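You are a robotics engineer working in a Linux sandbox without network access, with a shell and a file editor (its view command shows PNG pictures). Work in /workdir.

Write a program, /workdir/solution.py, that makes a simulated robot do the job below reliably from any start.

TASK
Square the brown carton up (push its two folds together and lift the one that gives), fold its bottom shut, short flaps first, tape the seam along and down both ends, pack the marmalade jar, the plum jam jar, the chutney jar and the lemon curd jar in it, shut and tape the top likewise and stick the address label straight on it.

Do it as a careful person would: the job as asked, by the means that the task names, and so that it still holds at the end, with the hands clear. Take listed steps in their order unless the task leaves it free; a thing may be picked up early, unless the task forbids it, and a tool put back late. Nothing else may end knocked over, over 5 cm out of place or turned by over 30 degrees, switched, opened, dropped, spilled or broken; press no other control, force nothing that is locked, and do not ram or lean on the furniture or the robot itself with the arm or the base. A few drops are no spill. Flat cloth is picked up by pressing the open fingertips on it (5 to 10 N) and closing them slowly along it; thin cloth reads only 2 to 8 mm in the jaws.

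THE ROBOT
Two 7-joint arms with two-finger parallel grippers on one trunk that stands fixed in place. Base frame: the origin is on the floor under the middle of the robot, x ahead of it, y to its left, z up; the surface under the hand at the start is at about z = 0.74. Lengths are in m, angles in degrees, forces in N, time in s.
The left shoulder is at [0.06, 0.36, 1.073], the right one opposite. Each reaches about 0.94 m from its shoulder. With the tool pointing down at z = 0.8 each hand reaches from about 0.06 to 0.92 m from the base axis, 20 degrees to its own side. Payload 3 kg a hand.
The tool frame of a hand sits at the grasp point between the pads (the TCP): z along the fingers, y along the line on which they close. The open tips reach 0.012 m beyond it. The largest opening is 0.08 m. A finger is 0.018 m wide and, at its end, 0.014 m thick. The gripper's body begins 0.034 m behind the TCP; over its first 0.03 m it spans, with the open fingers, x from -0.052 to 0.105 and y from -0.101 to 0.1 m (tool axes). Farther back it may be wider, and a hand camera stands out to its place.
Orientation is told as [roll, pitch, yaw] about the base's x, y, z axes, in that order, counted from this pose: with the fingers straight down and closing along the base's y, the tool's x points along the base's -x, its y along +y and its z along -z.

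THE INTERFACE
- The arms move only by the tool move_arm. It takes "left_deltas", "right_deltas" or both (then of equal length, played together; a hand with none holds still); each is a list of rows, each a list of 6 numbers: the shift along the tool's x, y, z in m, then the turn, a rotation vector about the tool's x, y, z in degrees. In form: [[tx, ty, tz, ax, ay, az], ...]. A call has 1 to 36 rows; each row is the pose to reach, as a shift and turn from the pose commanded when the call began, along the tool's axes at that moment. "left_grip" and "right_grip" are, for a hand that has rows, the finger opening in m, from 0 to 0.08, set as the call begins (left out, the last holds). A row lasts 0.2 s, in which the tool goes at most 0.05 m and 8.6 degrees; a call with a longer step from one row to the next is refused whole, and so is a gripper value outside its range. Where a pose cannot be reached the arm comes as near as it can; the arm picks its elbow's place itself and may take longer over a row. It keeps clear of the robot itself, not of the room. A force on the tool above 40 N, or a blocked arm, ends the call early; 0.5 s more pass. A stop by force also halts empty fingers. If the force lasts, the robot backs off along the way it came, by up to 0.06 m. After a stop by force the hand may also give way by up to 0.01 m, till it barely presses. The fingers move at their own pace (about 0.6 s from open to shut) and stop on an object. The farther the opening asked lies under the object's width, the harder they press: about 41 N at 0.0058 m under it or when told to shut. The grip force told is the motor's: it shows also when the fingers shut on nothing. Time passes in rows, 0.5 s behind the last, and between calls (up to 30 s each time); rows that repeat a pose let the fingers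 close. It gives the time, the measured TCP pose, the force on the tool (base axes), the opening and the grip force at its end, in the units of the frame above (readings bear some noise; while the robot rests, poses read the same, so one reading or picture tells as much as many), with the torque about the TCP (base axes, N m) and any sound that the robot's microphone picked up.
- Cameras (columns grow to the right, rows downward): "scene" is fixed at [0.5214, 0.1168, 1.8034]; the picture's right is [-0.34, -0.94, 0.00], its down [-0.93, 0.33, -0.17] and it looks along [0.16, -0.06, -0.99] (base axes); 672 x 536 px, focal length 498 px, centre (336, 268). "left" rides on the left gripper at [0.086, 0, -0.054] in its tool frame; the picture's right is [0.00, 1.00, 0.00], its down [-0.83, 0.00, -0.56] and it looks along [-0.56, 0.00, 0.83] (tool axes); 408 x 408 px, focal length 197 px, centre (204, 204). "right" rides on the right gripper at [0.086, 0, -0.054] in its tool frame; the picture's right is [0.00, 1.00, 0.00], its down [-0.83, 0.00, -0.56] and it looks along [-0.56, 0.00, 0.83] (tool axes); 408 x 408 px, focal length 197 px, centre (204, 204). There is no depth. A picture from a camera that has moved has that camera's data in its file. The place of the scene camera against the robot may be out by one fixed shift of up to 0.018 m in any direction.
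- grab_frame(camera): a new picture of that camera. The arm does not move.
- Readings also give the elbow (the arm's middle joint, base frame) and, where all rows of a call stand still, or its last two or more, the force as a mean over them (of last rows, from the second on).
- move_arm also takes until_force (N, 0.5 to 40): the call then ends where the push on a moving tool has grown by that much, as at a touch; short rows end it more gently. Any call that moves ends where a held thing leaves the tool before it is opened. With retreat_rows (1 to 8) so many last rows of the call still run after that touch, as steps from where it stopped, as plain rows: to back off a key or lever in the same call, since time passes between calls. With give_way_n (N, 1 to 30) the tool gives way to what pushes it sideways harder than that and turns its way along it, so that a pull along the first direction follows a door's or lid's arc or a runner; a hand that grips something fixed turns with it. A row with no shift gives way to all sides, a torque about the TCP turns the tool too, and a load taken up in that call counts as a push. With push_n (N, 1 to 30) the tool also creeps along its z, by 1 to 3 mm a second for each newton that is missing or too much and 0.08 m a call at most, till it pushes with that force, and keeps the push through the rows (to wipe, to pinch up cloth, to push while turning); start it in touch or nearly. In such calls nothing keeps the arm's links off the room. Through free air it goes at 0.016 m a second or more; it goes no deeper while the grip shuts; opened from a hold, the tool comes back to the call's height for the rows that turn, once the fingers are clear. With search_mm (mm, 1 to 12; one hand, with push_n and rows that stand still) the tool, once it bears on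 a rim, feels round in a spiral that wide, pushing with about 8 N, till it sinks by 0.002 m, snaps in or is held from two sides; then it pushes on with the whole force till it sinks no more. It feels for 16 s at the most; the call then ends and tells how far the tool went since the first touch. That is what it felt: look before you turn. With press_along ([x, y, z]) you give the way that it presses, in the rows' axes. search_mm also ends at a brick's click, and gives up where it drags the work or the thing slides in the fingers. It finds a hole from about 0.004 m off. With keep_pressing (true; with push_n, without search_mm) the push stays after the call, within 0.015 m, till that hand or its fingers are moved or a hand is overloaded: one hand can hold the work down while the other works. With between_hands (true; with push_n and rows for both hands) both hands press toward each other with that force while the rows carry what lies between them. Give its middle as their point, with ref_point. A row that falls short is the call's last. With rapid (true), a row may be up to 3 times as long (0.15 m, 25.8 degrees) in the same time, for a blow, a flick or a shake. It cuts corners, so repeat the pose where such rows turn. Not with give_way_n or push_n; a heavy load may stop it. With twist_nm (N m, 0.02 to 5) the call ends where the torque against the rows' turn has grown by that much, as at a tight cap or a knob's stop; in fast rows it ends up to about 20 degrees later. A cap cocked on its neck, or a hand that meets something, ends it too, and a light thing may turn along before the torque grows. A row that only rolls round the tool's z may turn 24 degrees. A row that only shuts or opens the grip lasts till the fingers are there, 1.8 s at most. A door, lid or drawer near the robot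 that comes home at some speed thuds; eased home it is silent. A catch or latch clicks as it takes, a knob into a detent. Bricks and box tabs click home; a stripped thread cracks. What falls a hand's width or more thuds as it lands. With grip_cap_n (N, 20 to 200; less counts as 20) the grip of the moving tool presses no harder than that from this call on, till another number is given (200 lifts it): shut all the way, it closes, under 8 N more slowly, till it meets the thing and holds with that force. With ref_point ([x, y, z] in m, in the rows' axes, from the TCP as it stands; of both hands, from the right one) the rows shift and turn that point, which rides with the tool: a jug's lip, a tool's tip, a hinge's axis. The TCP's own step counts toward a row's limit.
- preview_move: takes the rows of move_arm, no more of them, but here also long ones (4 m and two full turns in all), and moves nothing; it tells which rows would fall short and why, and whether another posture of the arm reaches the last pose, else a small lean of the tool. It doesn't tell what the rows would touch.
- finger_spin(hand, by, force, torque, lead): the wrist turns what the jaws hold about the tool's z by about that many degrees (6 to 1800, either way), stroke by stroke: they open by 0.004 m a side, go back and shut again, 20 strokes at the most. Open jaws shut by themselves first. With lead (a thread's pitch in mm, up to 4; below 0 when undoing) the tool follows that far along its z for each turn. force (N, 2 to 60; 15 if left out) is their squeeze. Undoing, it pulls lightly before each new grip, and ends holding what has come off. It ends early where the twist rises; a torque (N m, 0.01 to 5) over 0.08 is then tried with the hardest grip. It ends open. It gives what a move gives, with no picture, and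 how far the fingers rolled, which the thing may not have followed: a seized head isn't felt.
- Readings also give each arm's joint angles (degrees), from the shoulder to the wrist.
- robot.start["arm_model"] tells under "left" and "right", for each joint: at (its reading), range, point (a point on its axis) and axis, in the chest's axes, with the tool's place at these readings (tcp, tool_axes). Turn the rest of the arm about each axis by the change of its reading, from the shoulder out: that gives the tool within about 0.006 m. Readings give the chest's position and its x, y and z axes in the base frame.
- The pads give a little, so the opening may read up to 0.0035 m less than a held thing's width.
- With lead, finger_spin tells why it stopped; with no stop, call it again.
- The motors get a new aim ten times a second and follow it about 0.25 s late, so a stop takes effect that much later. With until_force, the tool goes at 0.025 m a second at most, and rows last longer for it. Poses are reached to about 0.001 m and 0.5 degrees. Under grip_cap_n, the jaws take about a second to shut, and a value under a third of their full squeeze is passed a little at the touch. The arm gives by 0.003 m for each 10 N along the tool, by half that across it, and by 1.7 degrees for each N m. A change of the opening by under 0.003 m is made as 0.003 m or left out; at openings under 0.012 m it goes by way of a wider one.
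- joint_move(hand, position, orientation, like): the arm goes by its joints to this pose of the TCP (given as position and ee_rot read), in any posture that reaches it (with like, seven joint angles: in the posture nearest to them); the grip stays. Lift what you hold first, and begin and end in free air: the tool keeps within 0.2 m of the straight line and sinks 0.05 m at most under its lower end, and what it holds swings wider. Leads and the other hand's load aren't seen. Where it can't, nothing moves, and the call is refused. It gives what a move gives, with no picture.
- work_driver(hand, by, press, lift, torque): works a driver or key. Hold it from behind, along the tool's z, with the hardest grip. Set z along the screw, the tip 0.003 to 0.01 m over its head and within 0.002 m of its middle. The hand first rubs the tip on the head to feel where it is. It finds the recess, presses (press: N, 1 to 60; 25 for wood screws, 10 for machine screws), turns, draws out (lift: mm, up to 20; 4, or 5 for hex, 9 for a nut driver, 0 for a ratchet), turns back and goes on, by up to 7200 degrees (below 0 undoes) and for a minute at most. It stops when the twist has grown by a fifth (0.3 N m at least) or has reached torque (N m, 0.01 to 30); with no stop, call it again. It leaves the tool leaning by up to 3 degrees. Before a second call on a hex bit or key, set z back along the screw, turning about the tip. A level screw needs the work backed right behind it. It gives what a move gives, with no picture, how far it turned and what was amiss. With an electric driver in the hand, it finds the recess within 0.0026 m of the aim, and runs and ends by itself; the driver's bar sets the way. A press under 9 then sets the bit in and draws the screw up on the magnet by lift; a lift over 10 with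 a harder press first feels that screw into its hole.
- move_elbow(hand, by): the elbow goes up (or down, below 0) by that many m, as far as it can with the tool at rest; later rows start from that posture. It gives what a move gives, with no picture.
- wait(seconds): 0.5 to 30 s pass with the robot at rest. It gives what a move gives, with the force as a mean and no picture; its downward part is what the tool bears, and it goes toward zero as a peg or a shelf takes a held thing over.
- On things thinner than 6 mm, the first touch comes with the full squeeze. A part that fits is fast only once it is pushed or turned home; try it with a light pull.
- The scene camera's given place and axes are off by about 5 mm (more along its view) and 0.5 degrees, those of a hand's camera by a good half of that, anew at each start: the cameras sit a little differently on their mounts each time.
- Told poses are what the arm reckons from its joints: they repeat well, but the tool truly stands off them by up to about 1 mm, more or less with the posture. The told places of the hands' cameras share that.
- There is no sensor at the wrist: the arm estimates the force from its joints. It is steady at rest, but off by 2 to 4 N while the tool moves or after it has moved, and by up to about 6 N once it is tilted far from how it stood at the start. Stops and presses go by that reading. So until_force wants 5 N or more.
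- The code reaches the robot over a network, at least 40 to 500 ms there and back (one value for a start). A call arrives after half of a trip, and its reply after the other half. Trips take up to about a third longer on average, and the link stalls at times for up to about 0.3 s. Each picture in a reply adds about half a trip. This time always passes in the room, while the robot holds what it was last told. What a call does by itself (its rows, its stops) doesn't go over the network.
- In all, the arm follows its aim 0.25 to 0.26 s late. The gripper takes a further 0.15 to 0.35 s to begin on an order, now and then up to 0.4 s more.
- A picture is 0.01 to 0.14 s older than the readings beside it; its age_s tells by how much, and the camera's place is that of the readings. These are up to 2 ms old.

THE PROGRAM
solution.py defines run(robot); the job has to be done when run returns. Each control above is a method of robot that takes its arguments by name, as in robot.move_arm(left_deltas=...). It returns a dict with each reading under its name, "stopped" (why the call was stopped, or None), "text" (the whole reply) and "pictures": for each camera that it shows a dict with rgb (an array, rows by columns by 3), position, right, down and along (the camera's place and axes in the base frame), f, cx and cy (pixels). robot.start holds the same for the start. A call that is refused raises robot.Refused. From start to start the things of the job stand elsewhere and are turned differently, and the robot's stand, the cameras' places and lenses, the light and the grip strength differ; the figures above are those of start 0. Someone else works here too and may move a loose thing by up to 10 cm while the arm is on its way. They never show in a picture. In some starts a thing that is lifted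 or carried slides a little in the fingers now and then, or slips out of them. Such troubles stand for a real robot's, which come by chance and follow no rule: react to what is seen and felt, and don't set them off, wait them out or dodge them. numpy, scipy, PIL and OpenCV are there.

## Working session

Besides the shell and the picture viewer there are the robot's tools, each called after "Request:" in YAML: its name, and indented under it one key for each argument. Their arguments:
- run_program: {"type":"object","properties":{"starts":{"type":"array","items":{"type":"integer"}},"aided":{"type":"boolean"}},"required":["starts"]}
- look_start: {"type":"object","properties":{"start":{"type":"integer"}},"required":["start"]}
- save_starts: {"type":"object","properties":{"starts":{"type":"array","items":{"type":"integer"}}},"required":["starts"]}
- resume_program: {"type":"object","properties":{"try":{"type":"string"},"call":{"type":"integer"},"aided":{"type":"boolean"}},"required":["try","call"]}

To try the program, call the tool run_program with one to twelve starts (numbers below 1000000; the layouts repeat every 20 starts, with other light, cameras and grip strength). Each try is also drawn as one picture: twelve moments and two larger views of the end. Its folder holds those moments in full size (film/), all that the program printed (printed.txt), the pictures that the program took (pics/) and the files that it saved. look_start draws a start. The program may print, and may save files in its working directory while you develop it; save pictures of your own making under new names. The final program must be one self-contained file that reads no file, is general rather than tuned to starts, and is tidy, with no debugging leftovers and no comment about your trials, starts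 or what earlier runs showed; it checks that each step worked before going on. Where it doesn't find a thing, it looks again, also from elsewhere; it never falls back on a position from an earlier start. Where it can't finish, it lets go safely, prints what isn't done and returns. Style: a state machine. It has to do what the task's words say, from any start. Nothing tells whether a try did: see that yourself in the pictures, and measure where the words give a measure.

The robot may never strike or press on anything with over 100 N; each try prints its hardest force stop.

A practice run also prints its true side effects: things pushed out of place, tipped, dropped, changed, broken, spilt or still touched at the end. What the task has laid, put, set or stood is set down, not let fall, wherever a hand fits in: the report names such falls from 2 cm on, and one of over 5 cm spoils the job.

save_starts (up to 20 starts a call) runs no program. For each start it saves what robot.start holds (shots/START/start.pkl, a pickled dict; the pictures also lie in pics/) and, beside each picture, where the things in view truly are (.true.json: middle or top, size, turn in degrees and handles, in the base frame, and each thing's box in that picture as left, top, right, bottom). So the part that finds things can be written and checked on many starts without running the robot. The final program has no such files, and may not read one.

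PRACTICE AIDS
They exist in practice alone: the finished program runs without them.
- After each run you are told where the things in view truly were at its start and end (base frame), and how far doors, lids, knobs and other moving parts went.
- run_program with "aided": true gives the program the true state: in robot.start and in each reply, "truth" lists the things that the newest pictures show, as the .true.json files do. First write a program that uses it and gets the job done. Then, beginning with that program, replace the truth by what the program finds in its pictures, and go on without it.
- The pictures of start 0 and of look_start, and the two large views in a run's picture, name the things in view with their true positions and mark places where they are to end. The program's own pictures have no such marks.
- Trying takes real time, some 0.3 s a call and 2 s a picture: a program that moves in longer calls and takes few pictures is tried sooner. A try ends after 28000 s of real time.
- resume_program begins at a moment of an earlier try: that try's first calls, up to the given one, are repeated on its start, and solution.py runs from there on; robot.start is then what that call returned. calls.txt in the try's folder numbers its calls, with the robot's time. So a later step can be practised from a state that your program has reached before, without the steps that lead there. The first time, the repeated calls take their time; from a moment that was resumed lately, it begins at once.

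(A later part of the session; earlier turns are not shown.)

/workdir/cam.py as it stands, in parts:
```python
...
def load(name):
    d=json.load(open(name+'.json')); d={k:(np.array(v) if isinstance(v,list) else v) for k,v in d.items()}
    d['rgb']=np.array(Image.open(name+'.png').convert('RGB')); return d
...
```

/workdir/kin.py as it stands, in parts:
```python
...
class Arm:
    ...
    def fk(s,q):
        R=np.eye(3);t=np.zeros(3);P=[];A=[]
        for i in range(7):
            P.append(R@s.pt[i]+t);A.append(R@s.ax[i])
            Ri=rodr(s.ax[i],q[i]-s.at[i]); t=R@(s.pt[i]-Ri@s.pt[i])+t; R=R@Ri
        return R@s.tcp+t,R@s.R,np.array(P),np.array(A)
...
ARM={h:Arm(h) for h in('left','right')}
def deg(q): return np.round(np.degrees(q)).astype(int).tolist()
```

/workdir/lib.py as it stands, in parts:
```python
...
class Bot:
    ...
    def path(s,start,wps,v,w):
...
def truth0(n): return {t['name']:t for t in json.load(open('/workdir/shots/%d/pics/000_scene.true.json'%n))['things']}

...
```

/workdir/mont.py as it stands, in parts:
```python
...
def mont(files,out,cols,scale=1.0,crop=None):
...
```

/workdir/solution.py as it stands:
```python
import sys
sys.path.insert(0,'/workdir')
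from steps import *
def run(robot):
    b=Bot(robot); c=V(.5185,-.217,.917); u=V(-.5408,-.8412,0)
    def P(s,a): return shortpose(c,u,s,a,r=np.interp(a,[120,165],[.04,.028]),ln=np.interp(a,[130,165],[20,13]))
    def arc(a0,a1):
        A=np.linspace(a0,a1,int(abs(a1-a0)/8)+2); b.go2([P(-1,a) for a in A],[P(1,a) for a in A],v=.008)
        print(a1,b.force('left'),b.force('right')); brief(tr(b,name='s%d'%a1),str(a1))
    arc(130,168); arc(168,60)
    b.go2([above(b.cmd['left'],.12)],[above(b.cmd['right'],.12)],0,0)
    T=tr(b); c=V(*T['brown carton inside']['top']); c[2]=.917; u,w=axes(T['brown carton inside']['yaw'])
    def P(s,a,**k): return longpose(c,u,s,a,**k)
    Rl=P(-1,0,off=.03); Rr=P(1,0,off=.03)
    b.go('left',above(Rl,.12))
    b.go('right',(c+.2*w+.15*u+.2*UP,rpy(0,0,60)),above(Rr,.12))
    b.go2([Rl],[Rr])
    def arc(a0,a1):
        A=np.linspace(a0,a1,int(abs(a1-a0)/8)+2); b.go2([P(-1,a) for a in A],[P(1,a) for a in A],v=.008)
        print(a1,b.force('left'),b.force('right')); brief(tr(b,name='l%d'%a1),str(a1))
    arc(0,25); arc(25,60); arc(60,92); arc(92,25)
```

```bash
cd /workdir; ls runs/023_start5 runs/023_start5/pics runs/008_start5 runs/008_start5/pics; cat cam.py kin.py mont.py; python3 -c "
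from lib import *
T=truth0(5)
for k,v in T.items(): print(v)
"
```

```text
runs/008_start5:
calls.txt
d1.json
d1.png
end_left.json
end_left.png
film
film.png
near.json
near.png
off.json
off.png
pics
press.json
press.png
printed.txt
solution.py
tilt103.json
tilt103.png
tilt121.json
tilt121.png
tilt133.json
tilt133.png
up.json
up.png

runs/008_start5/pics:
013_scene.json
013_scene.png
016_scene.json
016_scene.png
018_scene.json
018_scene.png
021_scene.json
021_scene.png
024_scene.json
024_scene.png
026_scene.json
026_scene.png
028_scene.json
028_scene.png
030_scene.json
030_scene.png
032_left.json
032_left.png

runs/023_start5:
calls.txt
film
film.png
l25.json
l25.png
l60.json
l60.png
l92.json
l92.png
pics
printed.txt
s168.json
s168.png
s60.json
s60.png
solution.py

runs/023_start5/pics:
045_scene.json
045_scene.png
047_scene.json
047_scene.png
049_scene.json
049_scene.png
051_scene.json
051_scene.png
057_scene.json
057_scene.png
059_scene.json
059_scene.png
061_scene.json
061_scene.png
063_scene.json
063_scene.png
import json,numpy as np,cv2
from PIL import Image
def load(name):
    d=json.load(open(name+'.json')); d={k:(np.array(v) if isinstance(v,list) else v) for k,v in d.items()}
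    d['rgb']=np.array(Image.open(name+'.png').convert('RGB')); return d
def ray(p,u,v): return p['along']+p['right']*(u-p['cx'])/p['f']+p['down']*(v-p['cy'])/p['f']
def onz(p,u,v,z):
    r=ray(p,u,v); return p['position']+r*(z-p['position'][2])/r[2]
def proj(p,X):
    d=np.asarray(X)-p['position']; w=d@p['along']
    return np.stack([p['cx']+p['f']*(d@p['right'])/w,p['cy']+p['f']*(d@p['down'])/w],-1)
def ortho(p,o,ex,ey,xr,yr,res=0.0005,grid=0.01):
    xs=np.arange(xr[0],xr[1],res); ys=np.arange(yr[1],yr[0],-res)
    X=np.asarray(o)+xs[None,:,None]*np.asarray(ex)+ys[:,None,None]*np.asarray(ey)
    uv=proj(p,X).astype(np.float32)-0.5
    im=cv2.remap(p['rgb'],uv[...,0],uv[...,1],cv2.INTER_CUBIC)
    if grid:
        ov=im.copy()
        for x in np.arange(np.ceil(xr[0]/grid),xr[1]/grid):
            c=int(round((x*grid-xr[0])/res)); cv2.line(ov,(c,0),(c,im.shape[0]),(0,255,255) if x%5==0 else (255,255,255),1)
            if x%5==0: cv2.putText(im,'%d'%(x*grid*1000),(c+2,12),0,0.45,(0,0,255),1);cv2.putText(ov,'%d'%(x*grid*1000),(c+2,12),0,0.45,(0,0,255),1)
        for y in np.arange(np.ceil(yr[0]/grid),yr[1]/grid):
            c=int(round((yr[1]-y*grid)/res)); cv2.line(ov,(0,c),(im.shape[1],c),(0,255,255) if y%5==0 else (255,255,255),1)
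            if y%5==0: cv2.putText(im,'%d'%(y*grid*1000),(2,c-2),0,0.45,(0,0,255),1);cv2.putText(ov,'%d'%(y*grid*1000),(2,c-2),0,0.45,(0,0,255),1)
        im=cv2.addWeighted(im,0.65,ov,0.35,0)
    return im
def save(ims,out,vertical=False):
    if not isinstance(ims,list): ims=[ims]
    if vertical:
        w=max(i.shape[1] for i in ims); M=np.vstack([np.pad(i,((0,4),(0,w-i.shape[1]),(0,0))) for i in ims])
    else:
        h=max(i.shape[0] for i in ims); M=np.hstack([np.pad(i,((0,h-i.shape[0]),(0,4),(0,0))) for i in ims])
    Image.fromarray(M).save(out)
import numpy as np,pickle,math
from scipy.spatial.transform import Rotation as Rot
from lib import *
_d=pickle.load(open('/workdir/shots/0/start.pkl','rb'))
def rodr(a,t):
    K=np.array([[0,-a[2],a[1]],[a[2],0,-a[0]],[-a[1],a[0],0]]); return np.eye(3)+math.sin(t)*K+(1-math.cos(t))*K@K
class Arm:
    def __init__(s,h):
        m=_d['arm_model'][h]; s.at=np.radians(m['at']); s.rng=np.radians(m['range']); c=V(0,0,1.073)
        s.pt=np.array(m['point'])+c; s.ax=np.array([unit(a) for a in m['axis']]); s.tcp=V(*m['tcp'])+c; s.R=np.array(m['tool_axes']).T
    def fk(s,q):
        R=np.eye(3);t=np.zeros(3);P=[];A=[]
        for i in range(7):
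            P.append(R@s.pt[i]+t);A.append(R@s.ax[i])
            Ri=rodr(s.ax[i],q[i]-s.at[i]); t=R@(s.pt[i]-Ri@s.pt[i])+t; R=R@Ri
        return R@s.tcp+t,R@s.R,np.array(P),np.array(A)
    def ik(s,p,R,q,it=60,center=0.05):
        q=q.copy(); mid=s.rng.mean(1); half=(s.rng[:,1]-s.rng[:,0])/2
        for k in range(it):
            x,Rx,P,A=s.fk(q); e=np.r_[p-x,0.3*Rot.from_matrix(R@Rx.T).as_rotvec()]
            J=np.vstack([np.cross(A,x-P).T,0.3*A.T]); Ji=J.T@np.linalg.inv(J@J.T+1e-4*np.eye(6))
            n=(q-mid)/half; dq=Ji@e
            if k<it-8: dq+=(np.eye(7)-Ji@J)@(-center*10*n**5)
            dq*=min(1,0.3/max(1e-9,abs(dq).max())); q=np.clip(q+dq,s.rng[:,0],s.rng[:,1])
        x,Rx,P,A=s.fk(q)
        return q,np.linalg.norm(p-x)+0.003*ang(R,Rx)
    def margin(s,q): return np.degrees(np.minimum(q-s.rng[:,0],s.rng[:,1]-q).min())
    def solve(s,p,R,n=8,seed=0):
        g=np.random.default_rng(seed); out=[]
        for k in range(n):
            q0=s.at if k==0 else np.clip(s.at+g.normal(size=7)*[0.7,0.5,0.7,0.3,1.2,0.6,1.5],s.rng[:,0],s.rng[:,1])
            q,e=s.ik(np.asarray(p,float),R,q0)
            if e<0.002: out.append(q)
        return out
    def track(s,poses,q):
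        qs=[];worst=0
        for p,R in poses:
            q,e=s.ik(np.asarray(p,float),R,q,it=20); qs.append(q); worst=max(worst,e)
        return np.array(qs),worst
ARM={h:Arm(h) for h in('left','right')}
def deg(q): return np.round(np.degrees(q)).astype(int).tolist()
import sys
from PIL import Image
def mont(files,out,cols,scale=1.0,crop=None):
    ims=[Image.open(f).convert('RGB') for f in files]
    if crop: ims=[i.crop(crop) for i in ims]
    ims=[i.resize((int(i.width*scale),int(i.height*scale)),Image.LANCZOS) for i in ims]
    w=max(i.width for i in ims);h=max(i.height for i in ims)
    rows=(len(ims)+cols-1)//cols
    M=Image.new('RGB',(w*cols,h*rows))
    for k,i in enumerate(ims): M.paste(i,((k%cols)*w,(k//cols)*h))
    M.save(out)
if __name__=='__main__':
    mont(sys.argv[4:],sys.argv[1],int(sys.argv[2]),float(sys.argv[3]))
{'name': 'brown carton', 'centre': [0.498, -0.186, 0.742], 'size': [0.21, 0.101, 0.004], 'yaw': -77.0, 'tilt': 0, 'foot_top_z': [0.74, 0.743]}
{'name': 'marmalade jar', 'centre': [0.458, 0.146, 0.771], 'size': [0.047, 0.047, 0.054], 'yaw': -103.0, 'tilt': 0, 'foot_top_z': [0.744, 0.798], 'box': [225, 147, 253, 182]}
{'name': 'brown carton inside', 'top': [0.454, -0.196, 0.818], 'size': [0.198, 0.138], 'yaw': -77.0}
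{'name': 'plum jam jar', 'centre': [0.456, 0.064, 0.771], 'size': [0.047, 0.047, 0.054], 'yaw': -94.0, 'tilt': 0, 'foot_top_z': [0.744, 0.798], 'box': [235, 175, 263, 212]}
{'name': 'chutney jar', 'centre': [0.54, 0.145, 0.771], 'size': [0.047, 0.047, 0.054], 'yaw': -85.0, 'tilt': 0, 'foot_top_z': [0.744, 0.798], 'box': [267, 138, 293, 173]}
{'name': 'lemon curd jar', 'centre': [0.538, 0.063, 0.771], 'size': [0.047, 0.047, 0.054], 'yaw': -76.0, 'tilt': 0, 'foot_top_z': [0.744, 0.798], 'box': [279, 165, 305, 202]}
{'name': 'address label', 'centre': [0.644, 0.118, 0.815], 'size': [0.076, 0.114, 0.0], 'yaw': -87.0, 'tilt': 0, 'foot_top_z': [0.814, 0.816], 'box': [300, 116, 370, 155]}
{'name': 'brown carton back top flap', 'centre': [0.617, -0.312, 0.751], 'handles': [[0.646, -0.306, 0.751]], 'moves': 'turns', 'axis': [-0.22, 0.98, 0.0], 'pivot': [0.58, -0.321, 0.751], 'now': 0.0, 'shut_open': [90.0, 0.0], 'box': [357, 284, 474, 401]}
{'name': 'carton leaflet', 'centre': [0.861, -0.288, 0.873], 'size': [0.42, 0.193, 0.265], 'yaw': -82.0, 'tilt': 0, 'foot_top_z': [0.74, 1.005], 'box': [421, 80, 672, 415]}
{'name': 'brown carton right top flap', 'centre': [0.62, -0.343, 0.744], 'handles': [[0.649, -0.336, 0.744]], 'moves': 'turns', 'axis': [0.22, -0.97, 0.03], 'pivot': [0.583, -0.351, 0.744], 'now': -0.0, 'shut_open': [90.0, 0.0], 'box': [436, 378, 471, 401]}
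{'name': 'brown carton back wall', 'centre': [0.531, -0.332, 0.751], 'moves': 'turns', 'axis': [-0.98, -0.22, 0.0], 'pivot': [0.554, -0.434, 0.749], 'now': 178.0, 'shut_open': [90.0, 0.0], 'box': [302, 302, 436, 440]}
{'name': 'label feeder', 'centre': [0.67, 0.12, 0.777], 'size': [0.12, 0.118, 0.075], 'yaw': -87.0, 'tilt': 0, 'foot_top_z': [0.74, 0.815], 'box': [309, 107, 386, 185]}
{'name': 'brown carton front top flap', 'centre': [0.584, -0.166, 0.742], 'handles': [[0.613, -0.16, 0.742]], 'moves': 'turns', 'axis': [0.22, -0.98, 0.0], 'pivot': [0.547, -0.175, 0.742], 'now': 0.0, 'shut_open': [90.0, 0.0], 'box': [344, 231, 391, 303]}
{'name': 'brown carton right wall', 'centre': [0.538, -0.362, 0.744], 'moves': 'turns', 'axis': [-0.98, -0.22, 0.0], 'pivot': [0.521, -0.288, 0.743], 'now': 2.0, 'shut_open': [90.0, 0.0], 'box': [382, 405, 434, 439]}
{'name': 'brown carton left top flap', 'centre': [0.574, -0.138, 0.748], 'handles': [[0.603, -0.131, 0.748]], 'moves': 'turns', 'axis': [-0.22, 0.97, -0.03], 'pivot': [0.537, -0.146, 0.748], 'now': 0.0, 'shut_open': [90.0, 0.0], 'box': [307, 230, 390, 303]}
{'name': 'brown carton left wall', 'centre': [0.491, -0.156, 0.748], 'moves': 'turns', 'axis': [-0.98, -0.22, 0.0], 'pivot': [0.508, -0.23, 0.749], 'now': 2.0, 'shut_open': [90.0, 0.0], 'box': [259, 246, 353, 330]}
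```

View /workdir/start0/pics/000_scene.png

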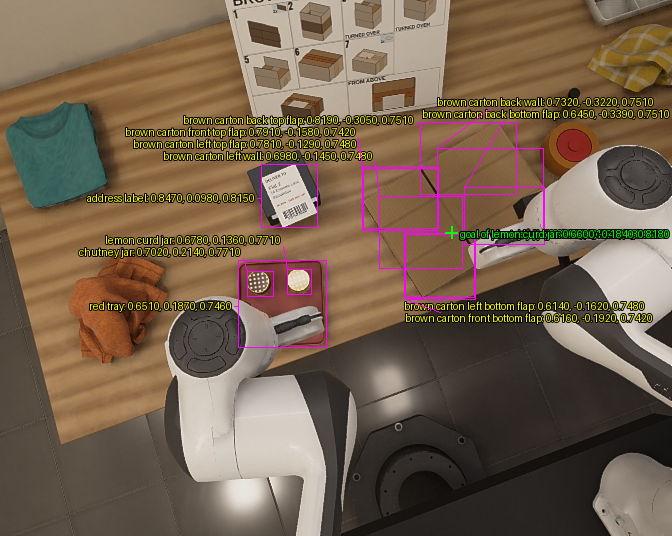

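```bash
cd /workdir; cat runs/008_start5/solution.py; ls runs/002_start6 runs/003_start6 runs/004_start5 runs/005_start5 runs/007_start5; ls /tmp/*.png | head -50
```

```text
import sys,os,time
sys.path.insert(0,'/workdir')
from lib import *
def run(robot):
    b=Bot(robot)
    o,u,w=carton0({'brown carton inside':{'top':[0.454,-0.196,0.818],'yaw':-77}})
    GRIP=V(-0.055,-0.0165,0.0); Rg=Rot.from_euler('y',-31.3,degrees=True).as_matrix()@rpy()
    def tool(r,phi): Gm=gunR(u,phi); return r+Gm@(GRIP-ROLLER),Gm@Rg
    def chk(tag):
        p,R=b.pose('right'); Gm=R@Rg.T; ft(b,'right',tag); T=tr(b,('scene',),tag); t=T.get('red tape gun')
        if t: print('    err',np.round(Gm.T@(V(*t['centre'])-(p-Gm@GRIP)),3),t['tilt'],[n for n in T if 'tape' in n])
    r0=o+0.05*u+UP*(0.012+0.013)
    b.go('right',tool(r0+UP*0.1,60),tool(r0+UP*0.02,60)); chk('near')
    b.go('right',tool(r0-UP*0.02,60),v=0.004,until_force=5); ft(b,'right','touch')
    dz=b.pose('right')[0][2]-tool(r0,60)[0][2]; print('dz',dz); r0=r0+UP*(dz-0.004)
    b.go('right',tool(r0,60),v=0.004); chk('press')
    b.go('right',tool(r0+0.06*u,60),v=0.01); chk('d1');ft(b,'left','d1')
    b.go('right',tool(r0+0.11*u,60),v=0.01); ft(b,'right','d2')
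    b.go('right',tool(r0+0.13*u+0.04*UP,60),v=0.01); chk('up')
    b.go('right',tool(r0+0.18*u,60),v=0.01); ft(b,'right','dn')
    for f0,f1 in((66,103),(108,121),(124,133)):
        b.go('right',*[tool(r0+0.18*u,f) for f in range(f0,f1,4)],v=0.03); chk('tilt%d'%f1)
    b.go('right',tool(r0+0.21*u+0.08*UP,125),v=0.01); chk('off')
    RL=frame(z=-UP+0.5*u,x=-u)
    b.go('left',(b.cmd['left'][0]+0.08*UP,None),(o+0.1*UP-0.06*u,RL)); tr(b,('left',),'end')
runs/002_start6:
calls.txt
film
film.png
gun1.json
gun1.png
gun2.json
gun2.png
gun3.json
gun3.png
gun4.json
gun4.png
lab1.json
lab1.png
leaf.json
leaf.png
leaf2.json
leaf2.png
pics
printed.txt
sc.json
sc.png
solution.py

runs/003_start6:
calls.txt
film
film.png
g1.json
g1.png
g2.json
g2.png
g3.json
g3.png
h1.json
h1.png
h2.json
h2.png
h3.json
h3.png
pics
printed.txt
solution.py

runs/004_start5:
a10.json
a10.png
a110.json
a110.png
a30.json
a30.png
a48.json
a48.png
a60.json
a60.png
a70.json
a70.png
a90.json
a90.png
calls.txt
film
film.png
pics
printed.txt
rel.json
rel.png
solution.py

runs/005_start5:
a10.json
a10.png
a110.json
a110.png
a30.json
a30.png
a48.json
a48.png
a60.json
a60.png
a70.json
a70.png
a90.json
a90.png
calls.txt
film
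film.png
pics
printed.txt
rel.json
rel.png
solution.py

runs/007_start5:
calls.txt
d1_left.json
d1_left.png
d2_left.json
d2_left.png
film
film.png
lift_right.json
lift_right.png
near_left.json
near_left.png
off.json
off.png
off_left.json
off_left.png
pics
press_left.json
press_left.png
printed.txt
solution.py
tilt.json
tilt.png
tilt_left.json
tilt_left.png
up.json
up.png
up_left.json
up_left.pngls: cannot access '/tmp/*.png': No such file or directory
```

```bash
cd /workdir; python3 mont.py /tmp/g.png 3 1.3 runs/002_start6/gun1.png runs/002_start6/gun2.png runs/002_start6/gun3.png runs/003_start6/g1.png runs/003_start6/g2.png runs/003_start6/g3.png; cat runs/007_start5/solution.py | head -30
```

```text
import sys,os,time
sys.path.insert(0,'/workdir')
from lib import *
def run(robot):
    b=Bot(robot)
    T={t['name']:t for t in robot.start['truth']}
    o,u,w=carton0(T)
    g=V(0.54,-0.53,0.769); G=rot(UP,2); GRIP=V(-0.055,-0.0165,0.0); Rg=rpy()
    p=g+G@GRIP
    RL=frame(z=-UP,x=-u); hl=o-0.09*u+UP*0.0225
    b.go2([(hl+UP*0.15,RL),(hl+UP*.01,RL)],[(p+UP*0.15,G@Rg),(p,G@Rg)],0.08,0.06)
    b.go('left',(hl-UP*0.003,RL),v=0.005); ft(b,'left','hold')
    ft(b,'right','before')
    b.grip('right',0,5); ft(b,'right','grip')
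    b.go('right',(p+UP*0.1,None),v=0.02); b.last=robot.wait(seconds=1); ft(b,'right','lifted'); gun(tr(b,('right',),'lift'))
    def tool(r,phi): Gm=gunR(u,phi); return r+Gm@(GRIP-ROLLER),Gm@Rg
    r0=o+0.06*u+UP*(0.012+0.013)
    b.go('right',(p+UP*0.3,None))
    P=tool(r0+UP*0.12,60)
    b.jm('right',*P,like=[15,48,13,77,34,136,0]); ft(b,'right','over')
    b.go('right',tool(r0+UP*0.02,60)); ft(b,'right','near'); gun(tr(b,('left',),'near'))
    b.go('right',tool(r0-UP*0.02,60),v=0.004,until_force=6); ft(b,'right','touch')
    dz=b.pose('right')[0][2]-tool(r0,60)[0][2]; print('dz',dz); r0=r0+UP*(dz-0.003)
    b.go('right',tool(r0,60),v=0.004); ft(b,'right','press'); gun(tr(b,('left',),'press'))
    b.go('right',tool(r0+0.06*u,60),v=0.01); ft(b,'right','d1');ft(b,'left','d1'); gun(tr(b,('left',),'d1'))
    b.go('right',tool(r0+0.12*u,60),v=0.01); ft(b,'right','d2'); gun(tr(b,('left',),'d2'))
    b.go('right',tool(r0+0.13*u+0.03*UP,60),v=0.01); ft(b,'right','up'); gun(tr(b,('left','scene'),'up'))
    b.go('right',tool(r0+0.16*u,60),v=0.01); ft(b,'right','dn')
    b.go('right',*[tool(r0+0.16*u,f) for f in range(66,133,6)],v=0.03); ft(b,'right','tilt'); gun(tr(b,('left','scene'),'tilt'))
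    b.go('right',tool(r0+0.19*u+0.08*UP,125),v=0.01); ft(b,'right','off'); gun(tr(b,('left','scene'),'off'))
```

View /tmp/g.png

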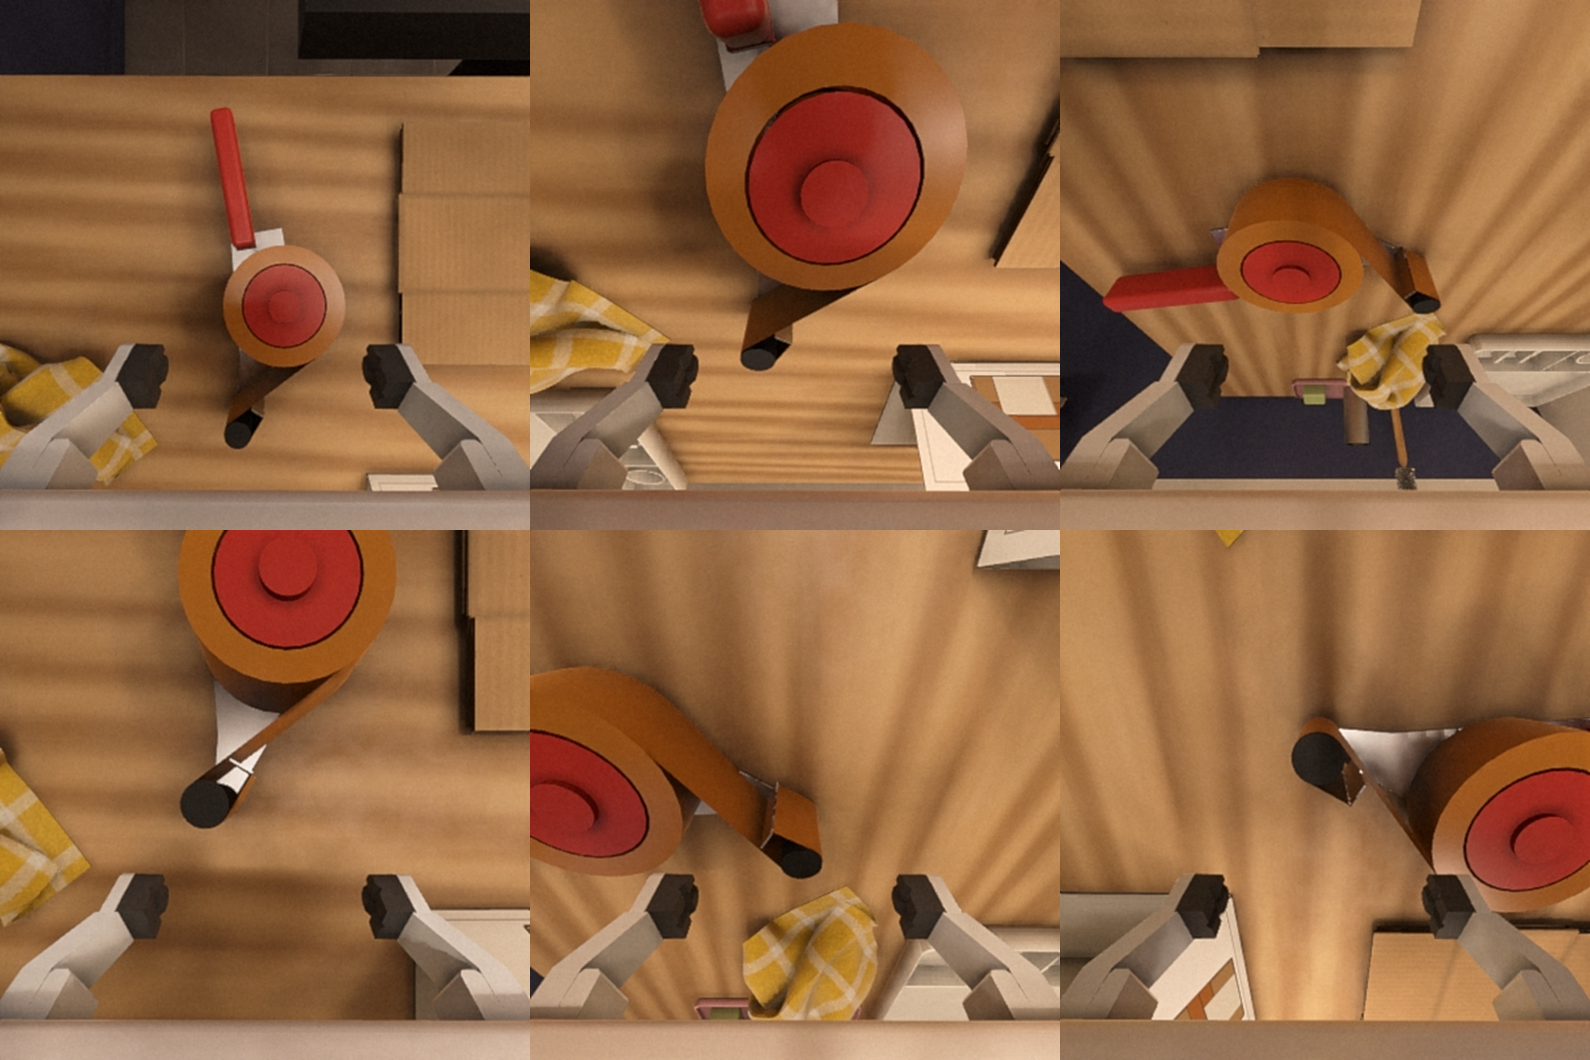

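```bash
cd /workdir; cat runs/008_start5/printed.txt | cut -c1-220; cd runs/008_start5; python3 ../../mont.py /tmp/g.png 3 2.0 press.png d1.png up.png tilt103.png tilt133.png off.png; python3 - <<'E'
import sys; sys.path.insert(0,'/workdir')
from mont import mont
mont(['press.png','d1.png','up.png','tilt103.png','tilt133.png','off.png'],'/tmp/g.png',3,1.8,(230,200,520,480))
E
```

```text
near [-1.4, -1.5, -4.3] [-0.32, -0.25, 0.04] gap 0.0221 27.2 q [14, 35, -13, 89, 11, 120, -32]
    err [ 0.003  0.002 -0.006] 95 ['red tape gun']
STOP stopped in row 7 (right hand): the force on the tool changed by as much as was asked; the commanded pose now lies on the row's line, as far along as the tool got
touch [-1.8, -1.1, -4.3] [-0.27, -0.54, 0.07] gap 0.0221 26.9 q [14, 36, -13, 90, 11, 118, -32]
dz 0.0008429954544656448
press [-3.6, -1.3, 4.9] [0.14, -0.16, 0.13] gap 0.0219 26.8 q [13, 37, -12, 90, 12, 119, -32]
    err [ 0.002  0.001 -0.006] 95 ['red tape gun']
d1 [-2.4, 0.1, 4.1] [0.47, -0.1, 0.02] gap 0.0221 26.6 q [9, 39, -14, 86, 8, 120, -38]
    err [ 0.002  0.001 -0.005] 94 ['red tape gun']
d1 [-0.1, 0.0, -0.1] [-0.09, -0.02, 0.03] gap 0.08 0.1 q [31, 42, 16, 109, -21, 32, -16]
d2 [-1.9, 0.2, 1.7] [0.3, -0.05, 0.04] gap 0.0221 26.8 q [6, 42, -15, 81, 5, 122, -42]
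up [-2.1, -1.5, -4.8] [-0.32, -0.52, 0.15] gap 0.0221 27.4 q [5, 41, -15, 78, 2, 126, -43]
    err [ 0.002  0.001 -0.006] 94 ['red tape gun']
dn [-2.1, 0.3, 1.9] [-0.01, -0.11, 0.29] gap 0.0219 26.6 q [0, 48, -16, 72, 0, 125, -48]
tilt103 [-0.5, -0.7, 4.0] [-0.71, -0.51, 0.1] gap 0.0221 26.6 q [25, 35, -20, 93, -5, 111, -3]
    err [ 0.002  0.001 -0.006] 95 ['red tape gun']
tilt121 [-1.1, 0.1, 2.1] [-0.98, -0.03, 0.05] gap 0.0221 27.1 q [33, 39, -20, 94, -6, 110, 16]
    err [ 0.001  0.001 -0.006] 94 ['red tape gun']
  off right 0.0079 0.9
tilt133 [-4.2, 2.0, 24.0] [-0.85, -0.32, 0.2] gap 0.0221 27.1 q [32, 43, -15, 91, -9, 112, 29]
    err [ 0.001  0.001 -0.005] 94 ['red tape gun']
off [-1.1, 0.3, -5.5] [-0.24, -0.05, 0.15] gap 0.0221 26.8 q [28, 33, -16, 93, -13, 117, 18]
    err [ 0.001  0.001 -0.005] 94 ['red tape gun']
```

View /tmp/g.png

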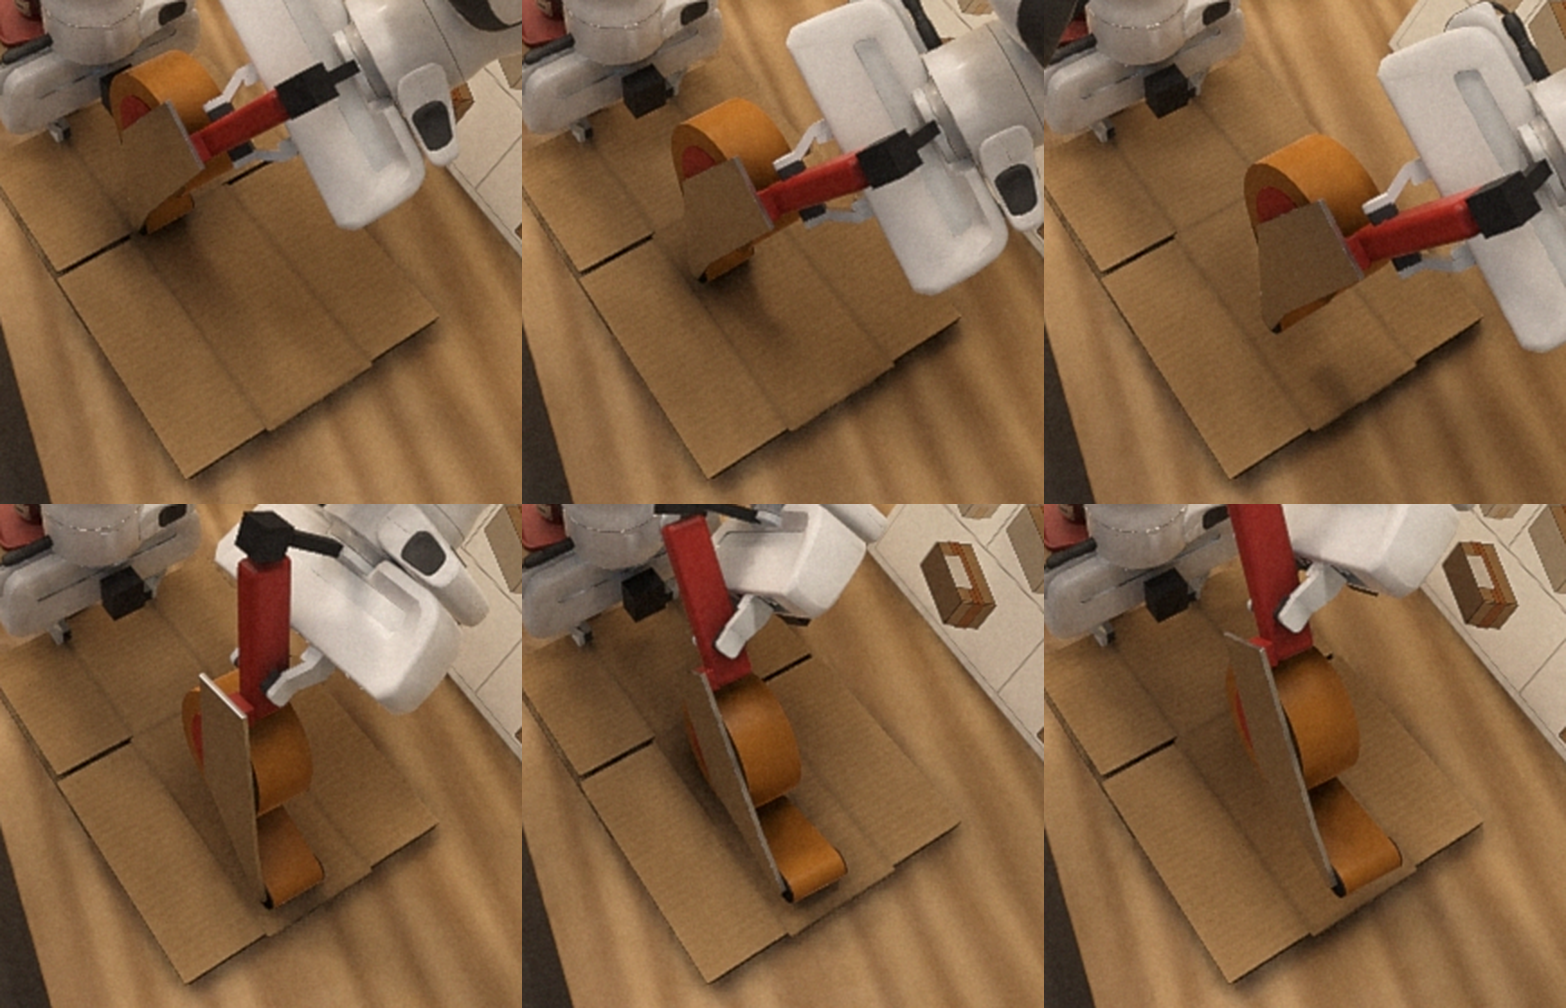

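```bash
cd /workdir; python3 -c "
from kin import *
np.set_printoptions(precision=3,suppress=True)
for h in ARM:
    A=ARM[h]; print(h,deg(A.at),np.degrees(A.rng).round().tolist()); x,R,P,Ax=A.fk(A.at); print(P); print(Ax); print(x)
"; nproc; python3 -c "import numba; print(numba.__version__)"; which gcc g++ cc; python3 -c "import mujoco"; python3 -c "import matplotlib; print('mpl')"
```

```text
left [11, -4, 5, 124, 0, 60, 15] [[-164.0, 164.0], [-99.0, 99.0], [-164.0, 164.0], [6.0, 174.0], [-164.0, 164.0], [-33.0, 179.0], [-209.0, 119.0]]
[[0.06  0.36  1.073]
 [0.06  0.36  1.073]
 [0.04  0.364 1.388]
 [0.12  0.342 1.394]
 [0.48  0.242 1.273]
 [0.48  0.242 1.273]
 [0.565 0.219 1.166]]
[[ 0.     0.    -1.   ]
 [ 0.186  0.983  0.   ]
 [ 0.062 -0.012 -0.998]
 [ 0.268  0.963  0.005]
 [-0.835  0.229  0.501]
 [ 0.265  0.964  0.   ]
 [-0.    -0.     1.   ]]
[0.565 0.219 1.066]
right [12, -2, 4, 122, 0, 60, 16] [[-164.0, 164.0], [-99.0, 99.0], [-164.0, 164.0], [6.0, 174.0], [-164.0, 164.0], [-33.0, 179.0], [-209.0, 119.0]]
[[ 0.06  -0.36   1.073]
 [ 0.06  -0.36   1.073]
 [ 0.052 -0.362  1.389]
 [ 0.131 -0.339  1.391]
 [ 0.489 -0.235  1.269]
 [ 0.489 -0.235  1.269]
 [ 0.574 -0.21   1.161]]
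[[ 0.     0.     1.   ]
 [-0.205  0.979  0.   ]
 [-0.027 -0.006  1.   ]
 [-0.279  0.96  -0.002]
 [ 0.829  0.24  -0.505]
 [-0.278  0.961 -0.   ]
 [-0.    -0.    -1.   ]]
[ 0.574 -0.21   1.061]
2Traceback (most recent call last):
  File "<string>", line 1, in <module>
    import numba; print(numba.__version__)
    ^^^^^^^^^^^^
ModuleNotFoundError: No module named 'numba'
which: no gcc in (/usr/local/sbin:/usr/local/bin:/usr/sbin:/usr/bin:/sbin:/bin)
which: no g++ in (/usr/local/sbin:/usr/local/bin:/usr/sbin:/usr/bin:/sbin:/bin)
which: no cc in (/usr/local/sbin:/usr/local/bin:/usr/sbin:/usr/bin:/sbin:/bin)
Traceback (most recent call last):
  File "<string>", line 1, in <module>
    import matplotlib; print('mpl')
    ^^^^^^^^^^^^^^^^^
ModuleNotFoundError: No module named 'matplotlib'
```

```bash
cd /workdir; python3 - <<'E'
from lib import *
for n in range(20):
    T={}
    import glob
    for f in glob.glob('/workdir/shots/%d/pics/*.true.json'%n):
        for t in json.load(open(f))['things']: T[t['name']]=t
    s='%2d'%n
    for k,a in(('brown carton','C'),('red tape gun','G'),('red tray','T'),('label feeder','F'),('carton leaflet','L')):
        t=T.get(k); s+=' %s(%.2f,%.2f,%d)'%(a,t['centre'][0],t['centre'][1],t['yaw']) if t else ' %s-'%a
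    print(s)
E
cat maps.py
```

```text
 0 C(0.70,-0.17,-79) G- T(0.65,0.19,-107) F- L-
 1 C(0.55,-0.15,-115) G- T(0.47,0.16,111) F- L-
 2 C(0.52,-0.14,-103) G- T(0.41,0.10,-3) F(0.62,0.09,-64) L(0.82,-0.27,-74)
 3 C(0.54,-0.19,-95) G- T- F- L(0.86,-0.25,-88)
 4 C(0.54,-0.23,-104) G- T- F(0.68,0.03,-96) L-
 5 C(0.50,-0.19,-77) G- T- F(0.67,0.12,-87) L(0.86,-0.29,-82)
 6 C- G(0.44,-0.54,10) T(0.36,0.10,-90) F(0.56,0.12,-90) L(0.76,-0.21,-90)
 7 C- G- T(0.41,0.09,169) F(0.62,0.06,-78) L-
 8 C- G- T- F(0.63,0.15,-81) L(0.82,-0.25,-94)
 9 C(0.44,-0.14,-98) G- T- F(0.55,0.06,-86) L(0.80,-0.15,-87)
10 C- G(0.44,-0.54,17) T- F(0.56,0.10,-87) L(0.77,-0.27,-104)
11 C- G(0.45,-0.54,-14) T- F(0.59,0.06,-97) L(0.81,-0.22,-85)
12 C(0.40,-0.20,-84) G(0.44,-0.52,14) T- F(0.58,0.03,-90) L(0.79,-0.17,-96)
13 C(0.52,-0.04,-106) G- T(0.46,0.31,-101) F- L-
14 C(0.49,-0.13,-74) G- T(0.42,0.21,72) F- L(0.83,-0.14,-93)
15 C- G- T- F(0.56,0.12,-90) L(0.76,-0.21,-90)
16 C- G- T- F(0.57,-0.01,-97) L(0.80,-0.32,-91)
17 C(0.39,-0.24,-100) G- T(0.36,-0.00,87) F(0.57,0.01,-85) L(0.79,-0.36,-82)
18 C- G- T- F(0.57,0.10,-98) L(0.78,-0.20,-91)
19 C- G- T- F- L(0.85,-0.16,-82)
import json,glob,numpy as np,cv2
from lib import *
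def things(n):
    T={}
    for f in sorted(glob.glob('shots/%d/pics/*.true.json'%n)):
        for t in json.load(open(f))['things']: T[t['name']]=t
    return T
if __name__=='__main__':
    ims=[]
    for n in range(20):
        T=things(n); im=np.full((250,320,3),255,np.uint8)
        P=lambda p:(int(130-p[1]*200),int(245-p[0]*200))
        def rect(c,sx,sy,yaw,col):
            u=V(cosd(yaw),sind(yaw)); w=V(-u[1],u[0]); c=V(*c[:2])
            cv2.polylines(im,[np.array([P(c+a*u*sx/2+b*w*sy/2) for a,b in((1,1),(1,-1),(-1,-1),(-1,1))])],True,col,1)
        for k,t in T.items():
            if 'size' in t and 'centre' in t and 'yaw' in t and k!='brown carton':
                rect(t['centre'],*t['size'][:2],t['yaw'],(255,0,0) if 'red' in k else (0,0,0))
        if 'brown carton inside' in T:
            o,u,w=carton0(T); rect(o+0.075*u,.36,.253,T['brown carton inside']['yaw'],(160,100,0)); cv2.circle(im,P(o-.105*u-.127*w),3,(160,100,0),-1)
            print(n,o.round(2)[:2],T['brown carton inside']['yaw'],[(k[:9],t['centre'][:2],t.get('yaw')) for k,t in T.items() if k in('red tray','red tape gun','carton leaflet','address label')])
        for y in(.36,-.36): cv2.circle(im,P((.06,y)),12,(0,0,255),1)
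        cv2.line(im,P((0,0)),P((1.2,0)),(200,200,200),1);cv2.line(im,P((.5,1)),P((.5,-1)),(200,200,200),1)
        cv2.putText(im,str(n),(3,15),0,.5,(0,0,0),1); im[:,-1]=0; im[-1]=0; ims.append(im)
    Image.fromarray(np.vstack([np.hstack(ims[i:i+5]) for i in range(0,20,5)])).save('v/a.png')
```

```bash
cd /workdir; python3 maps.py | cut -c1-230
```

```text
0 [ 0.7  -0.18] -79.0 [('address l', [0.847, 0.098], -85.0), ('red tray', [0.651, 0.187], -107.0)]
1 [ 0.55 -0.15] -115.0 [('address l', [0.64, 0.129], -93.0), ('red tray', [0.471, 0.159], 111.0)]
2 [ 0.52 -0.14] -103.0 [('address l', [0.596, 0.075], -64.0), ('red tray', [0.414, 0.103], -3.0), ('carton le', [0.823, -0.265], -74.0)]
3 [ 0.54 -0.19] -95.0 [('address l', [0.663, 0.131], -120.0), ('carton le', [0.863, -0.251], -88.0)]
4 [ 0.54 -0.23] -104.0 [('address l', [0.653, 0.034], -96.0)]
5 [ 0.5  -0.19] -77.0 [('address l', [0.644, 0.118], -87.0), ('carton le', [0.861, -0.288], -82.0)]
6 [ 0.42 -0.14] -90.0 [('address l', [0.539, 0.115], -90.0), ('carton le', [0.76, -0.215], -90.0), ('red tray', [0.365, 0.105], -90.0), ('red tape ', [0.44, -0.535], 10.0)]
7 [ 0.52 -0.22] -73.0 [('address l', [0.598, 0.05], -78.0), ('red tray', [0.409, 0.092], 169.0)]
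8 [ 0.44 -0.16] -99.0 [('address l', [0.606, 0.144], -81.0), ('carton le', [0.816, -0.249], -94.0)]
9 [ 0.44 -0.14] -98.0 [('address l', [0.528, 0.059], -86.0), ('carton le', [0.795, -0.147], -87.0)]
10 [ 0.47 -0.17] -109.0 [('address l', [0.534, 0.095], -87.0), ('carton le', [0.767, -0.27], -104.0), ('red tape ', [0.442, -0.535], 17.0)]
11 [ 0.38 -0.29] 2.0 [('address l', [0.563, 0.066], -97.0), ('red tape ', [0.451, -0.537], -14.0), ('carton le', [0.807, -0.223], -85.0)]
12 [ 0.4 -0.2] -84.0 [('address l', [0.559, 0.031], -90.0), ('carton le', [0.787, -0.169], -96.0), ('red tape ', [0.442, -0.523], 14.0)]
13 [ 0.52 -0.04] -106.0 [('address l', [0.651, 0.201], -80.0), ('red tray', [0.463, 0.309], -101.0)]
14 [ 0.49 -0.13] -74.0 [('address l', [0.6, 0.134], -105.0), ('red tray', [0.419, 0.211], 72.0), ('carton le', [0.833, -0.14], -93.0)]
15 [ 0.42 -0.14] -90.0 [('address l', [0.539, 0.115], -90.0), ('carton le', [0.76, -0.215], -90.0)]
16 [ 0.45 -0.21] -76.0 [('address l', [0.54, -0.004], -97.0), ('carton le', [0.798, -0.32], -91.0)]
17 [ 0.39 -0.24] -100.0 [('address l', [0.541, 0.006], -85.0), ('red tray', [0.361, -0.002], 87.0), ('carton le', [0.791, -0.358], -82.0)]
18 [ 0.41 -0.19] -98.0 [('address l', [0.547, 0.102], -98.0), ('carton le', [0.783, -0.201], -91.0)]
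19 [ 0.51 -0.11] -58.0 [('address l', [0.612, 0.106], -102.0), ('carton le', [0.854, -0.162], -82.0)]
```

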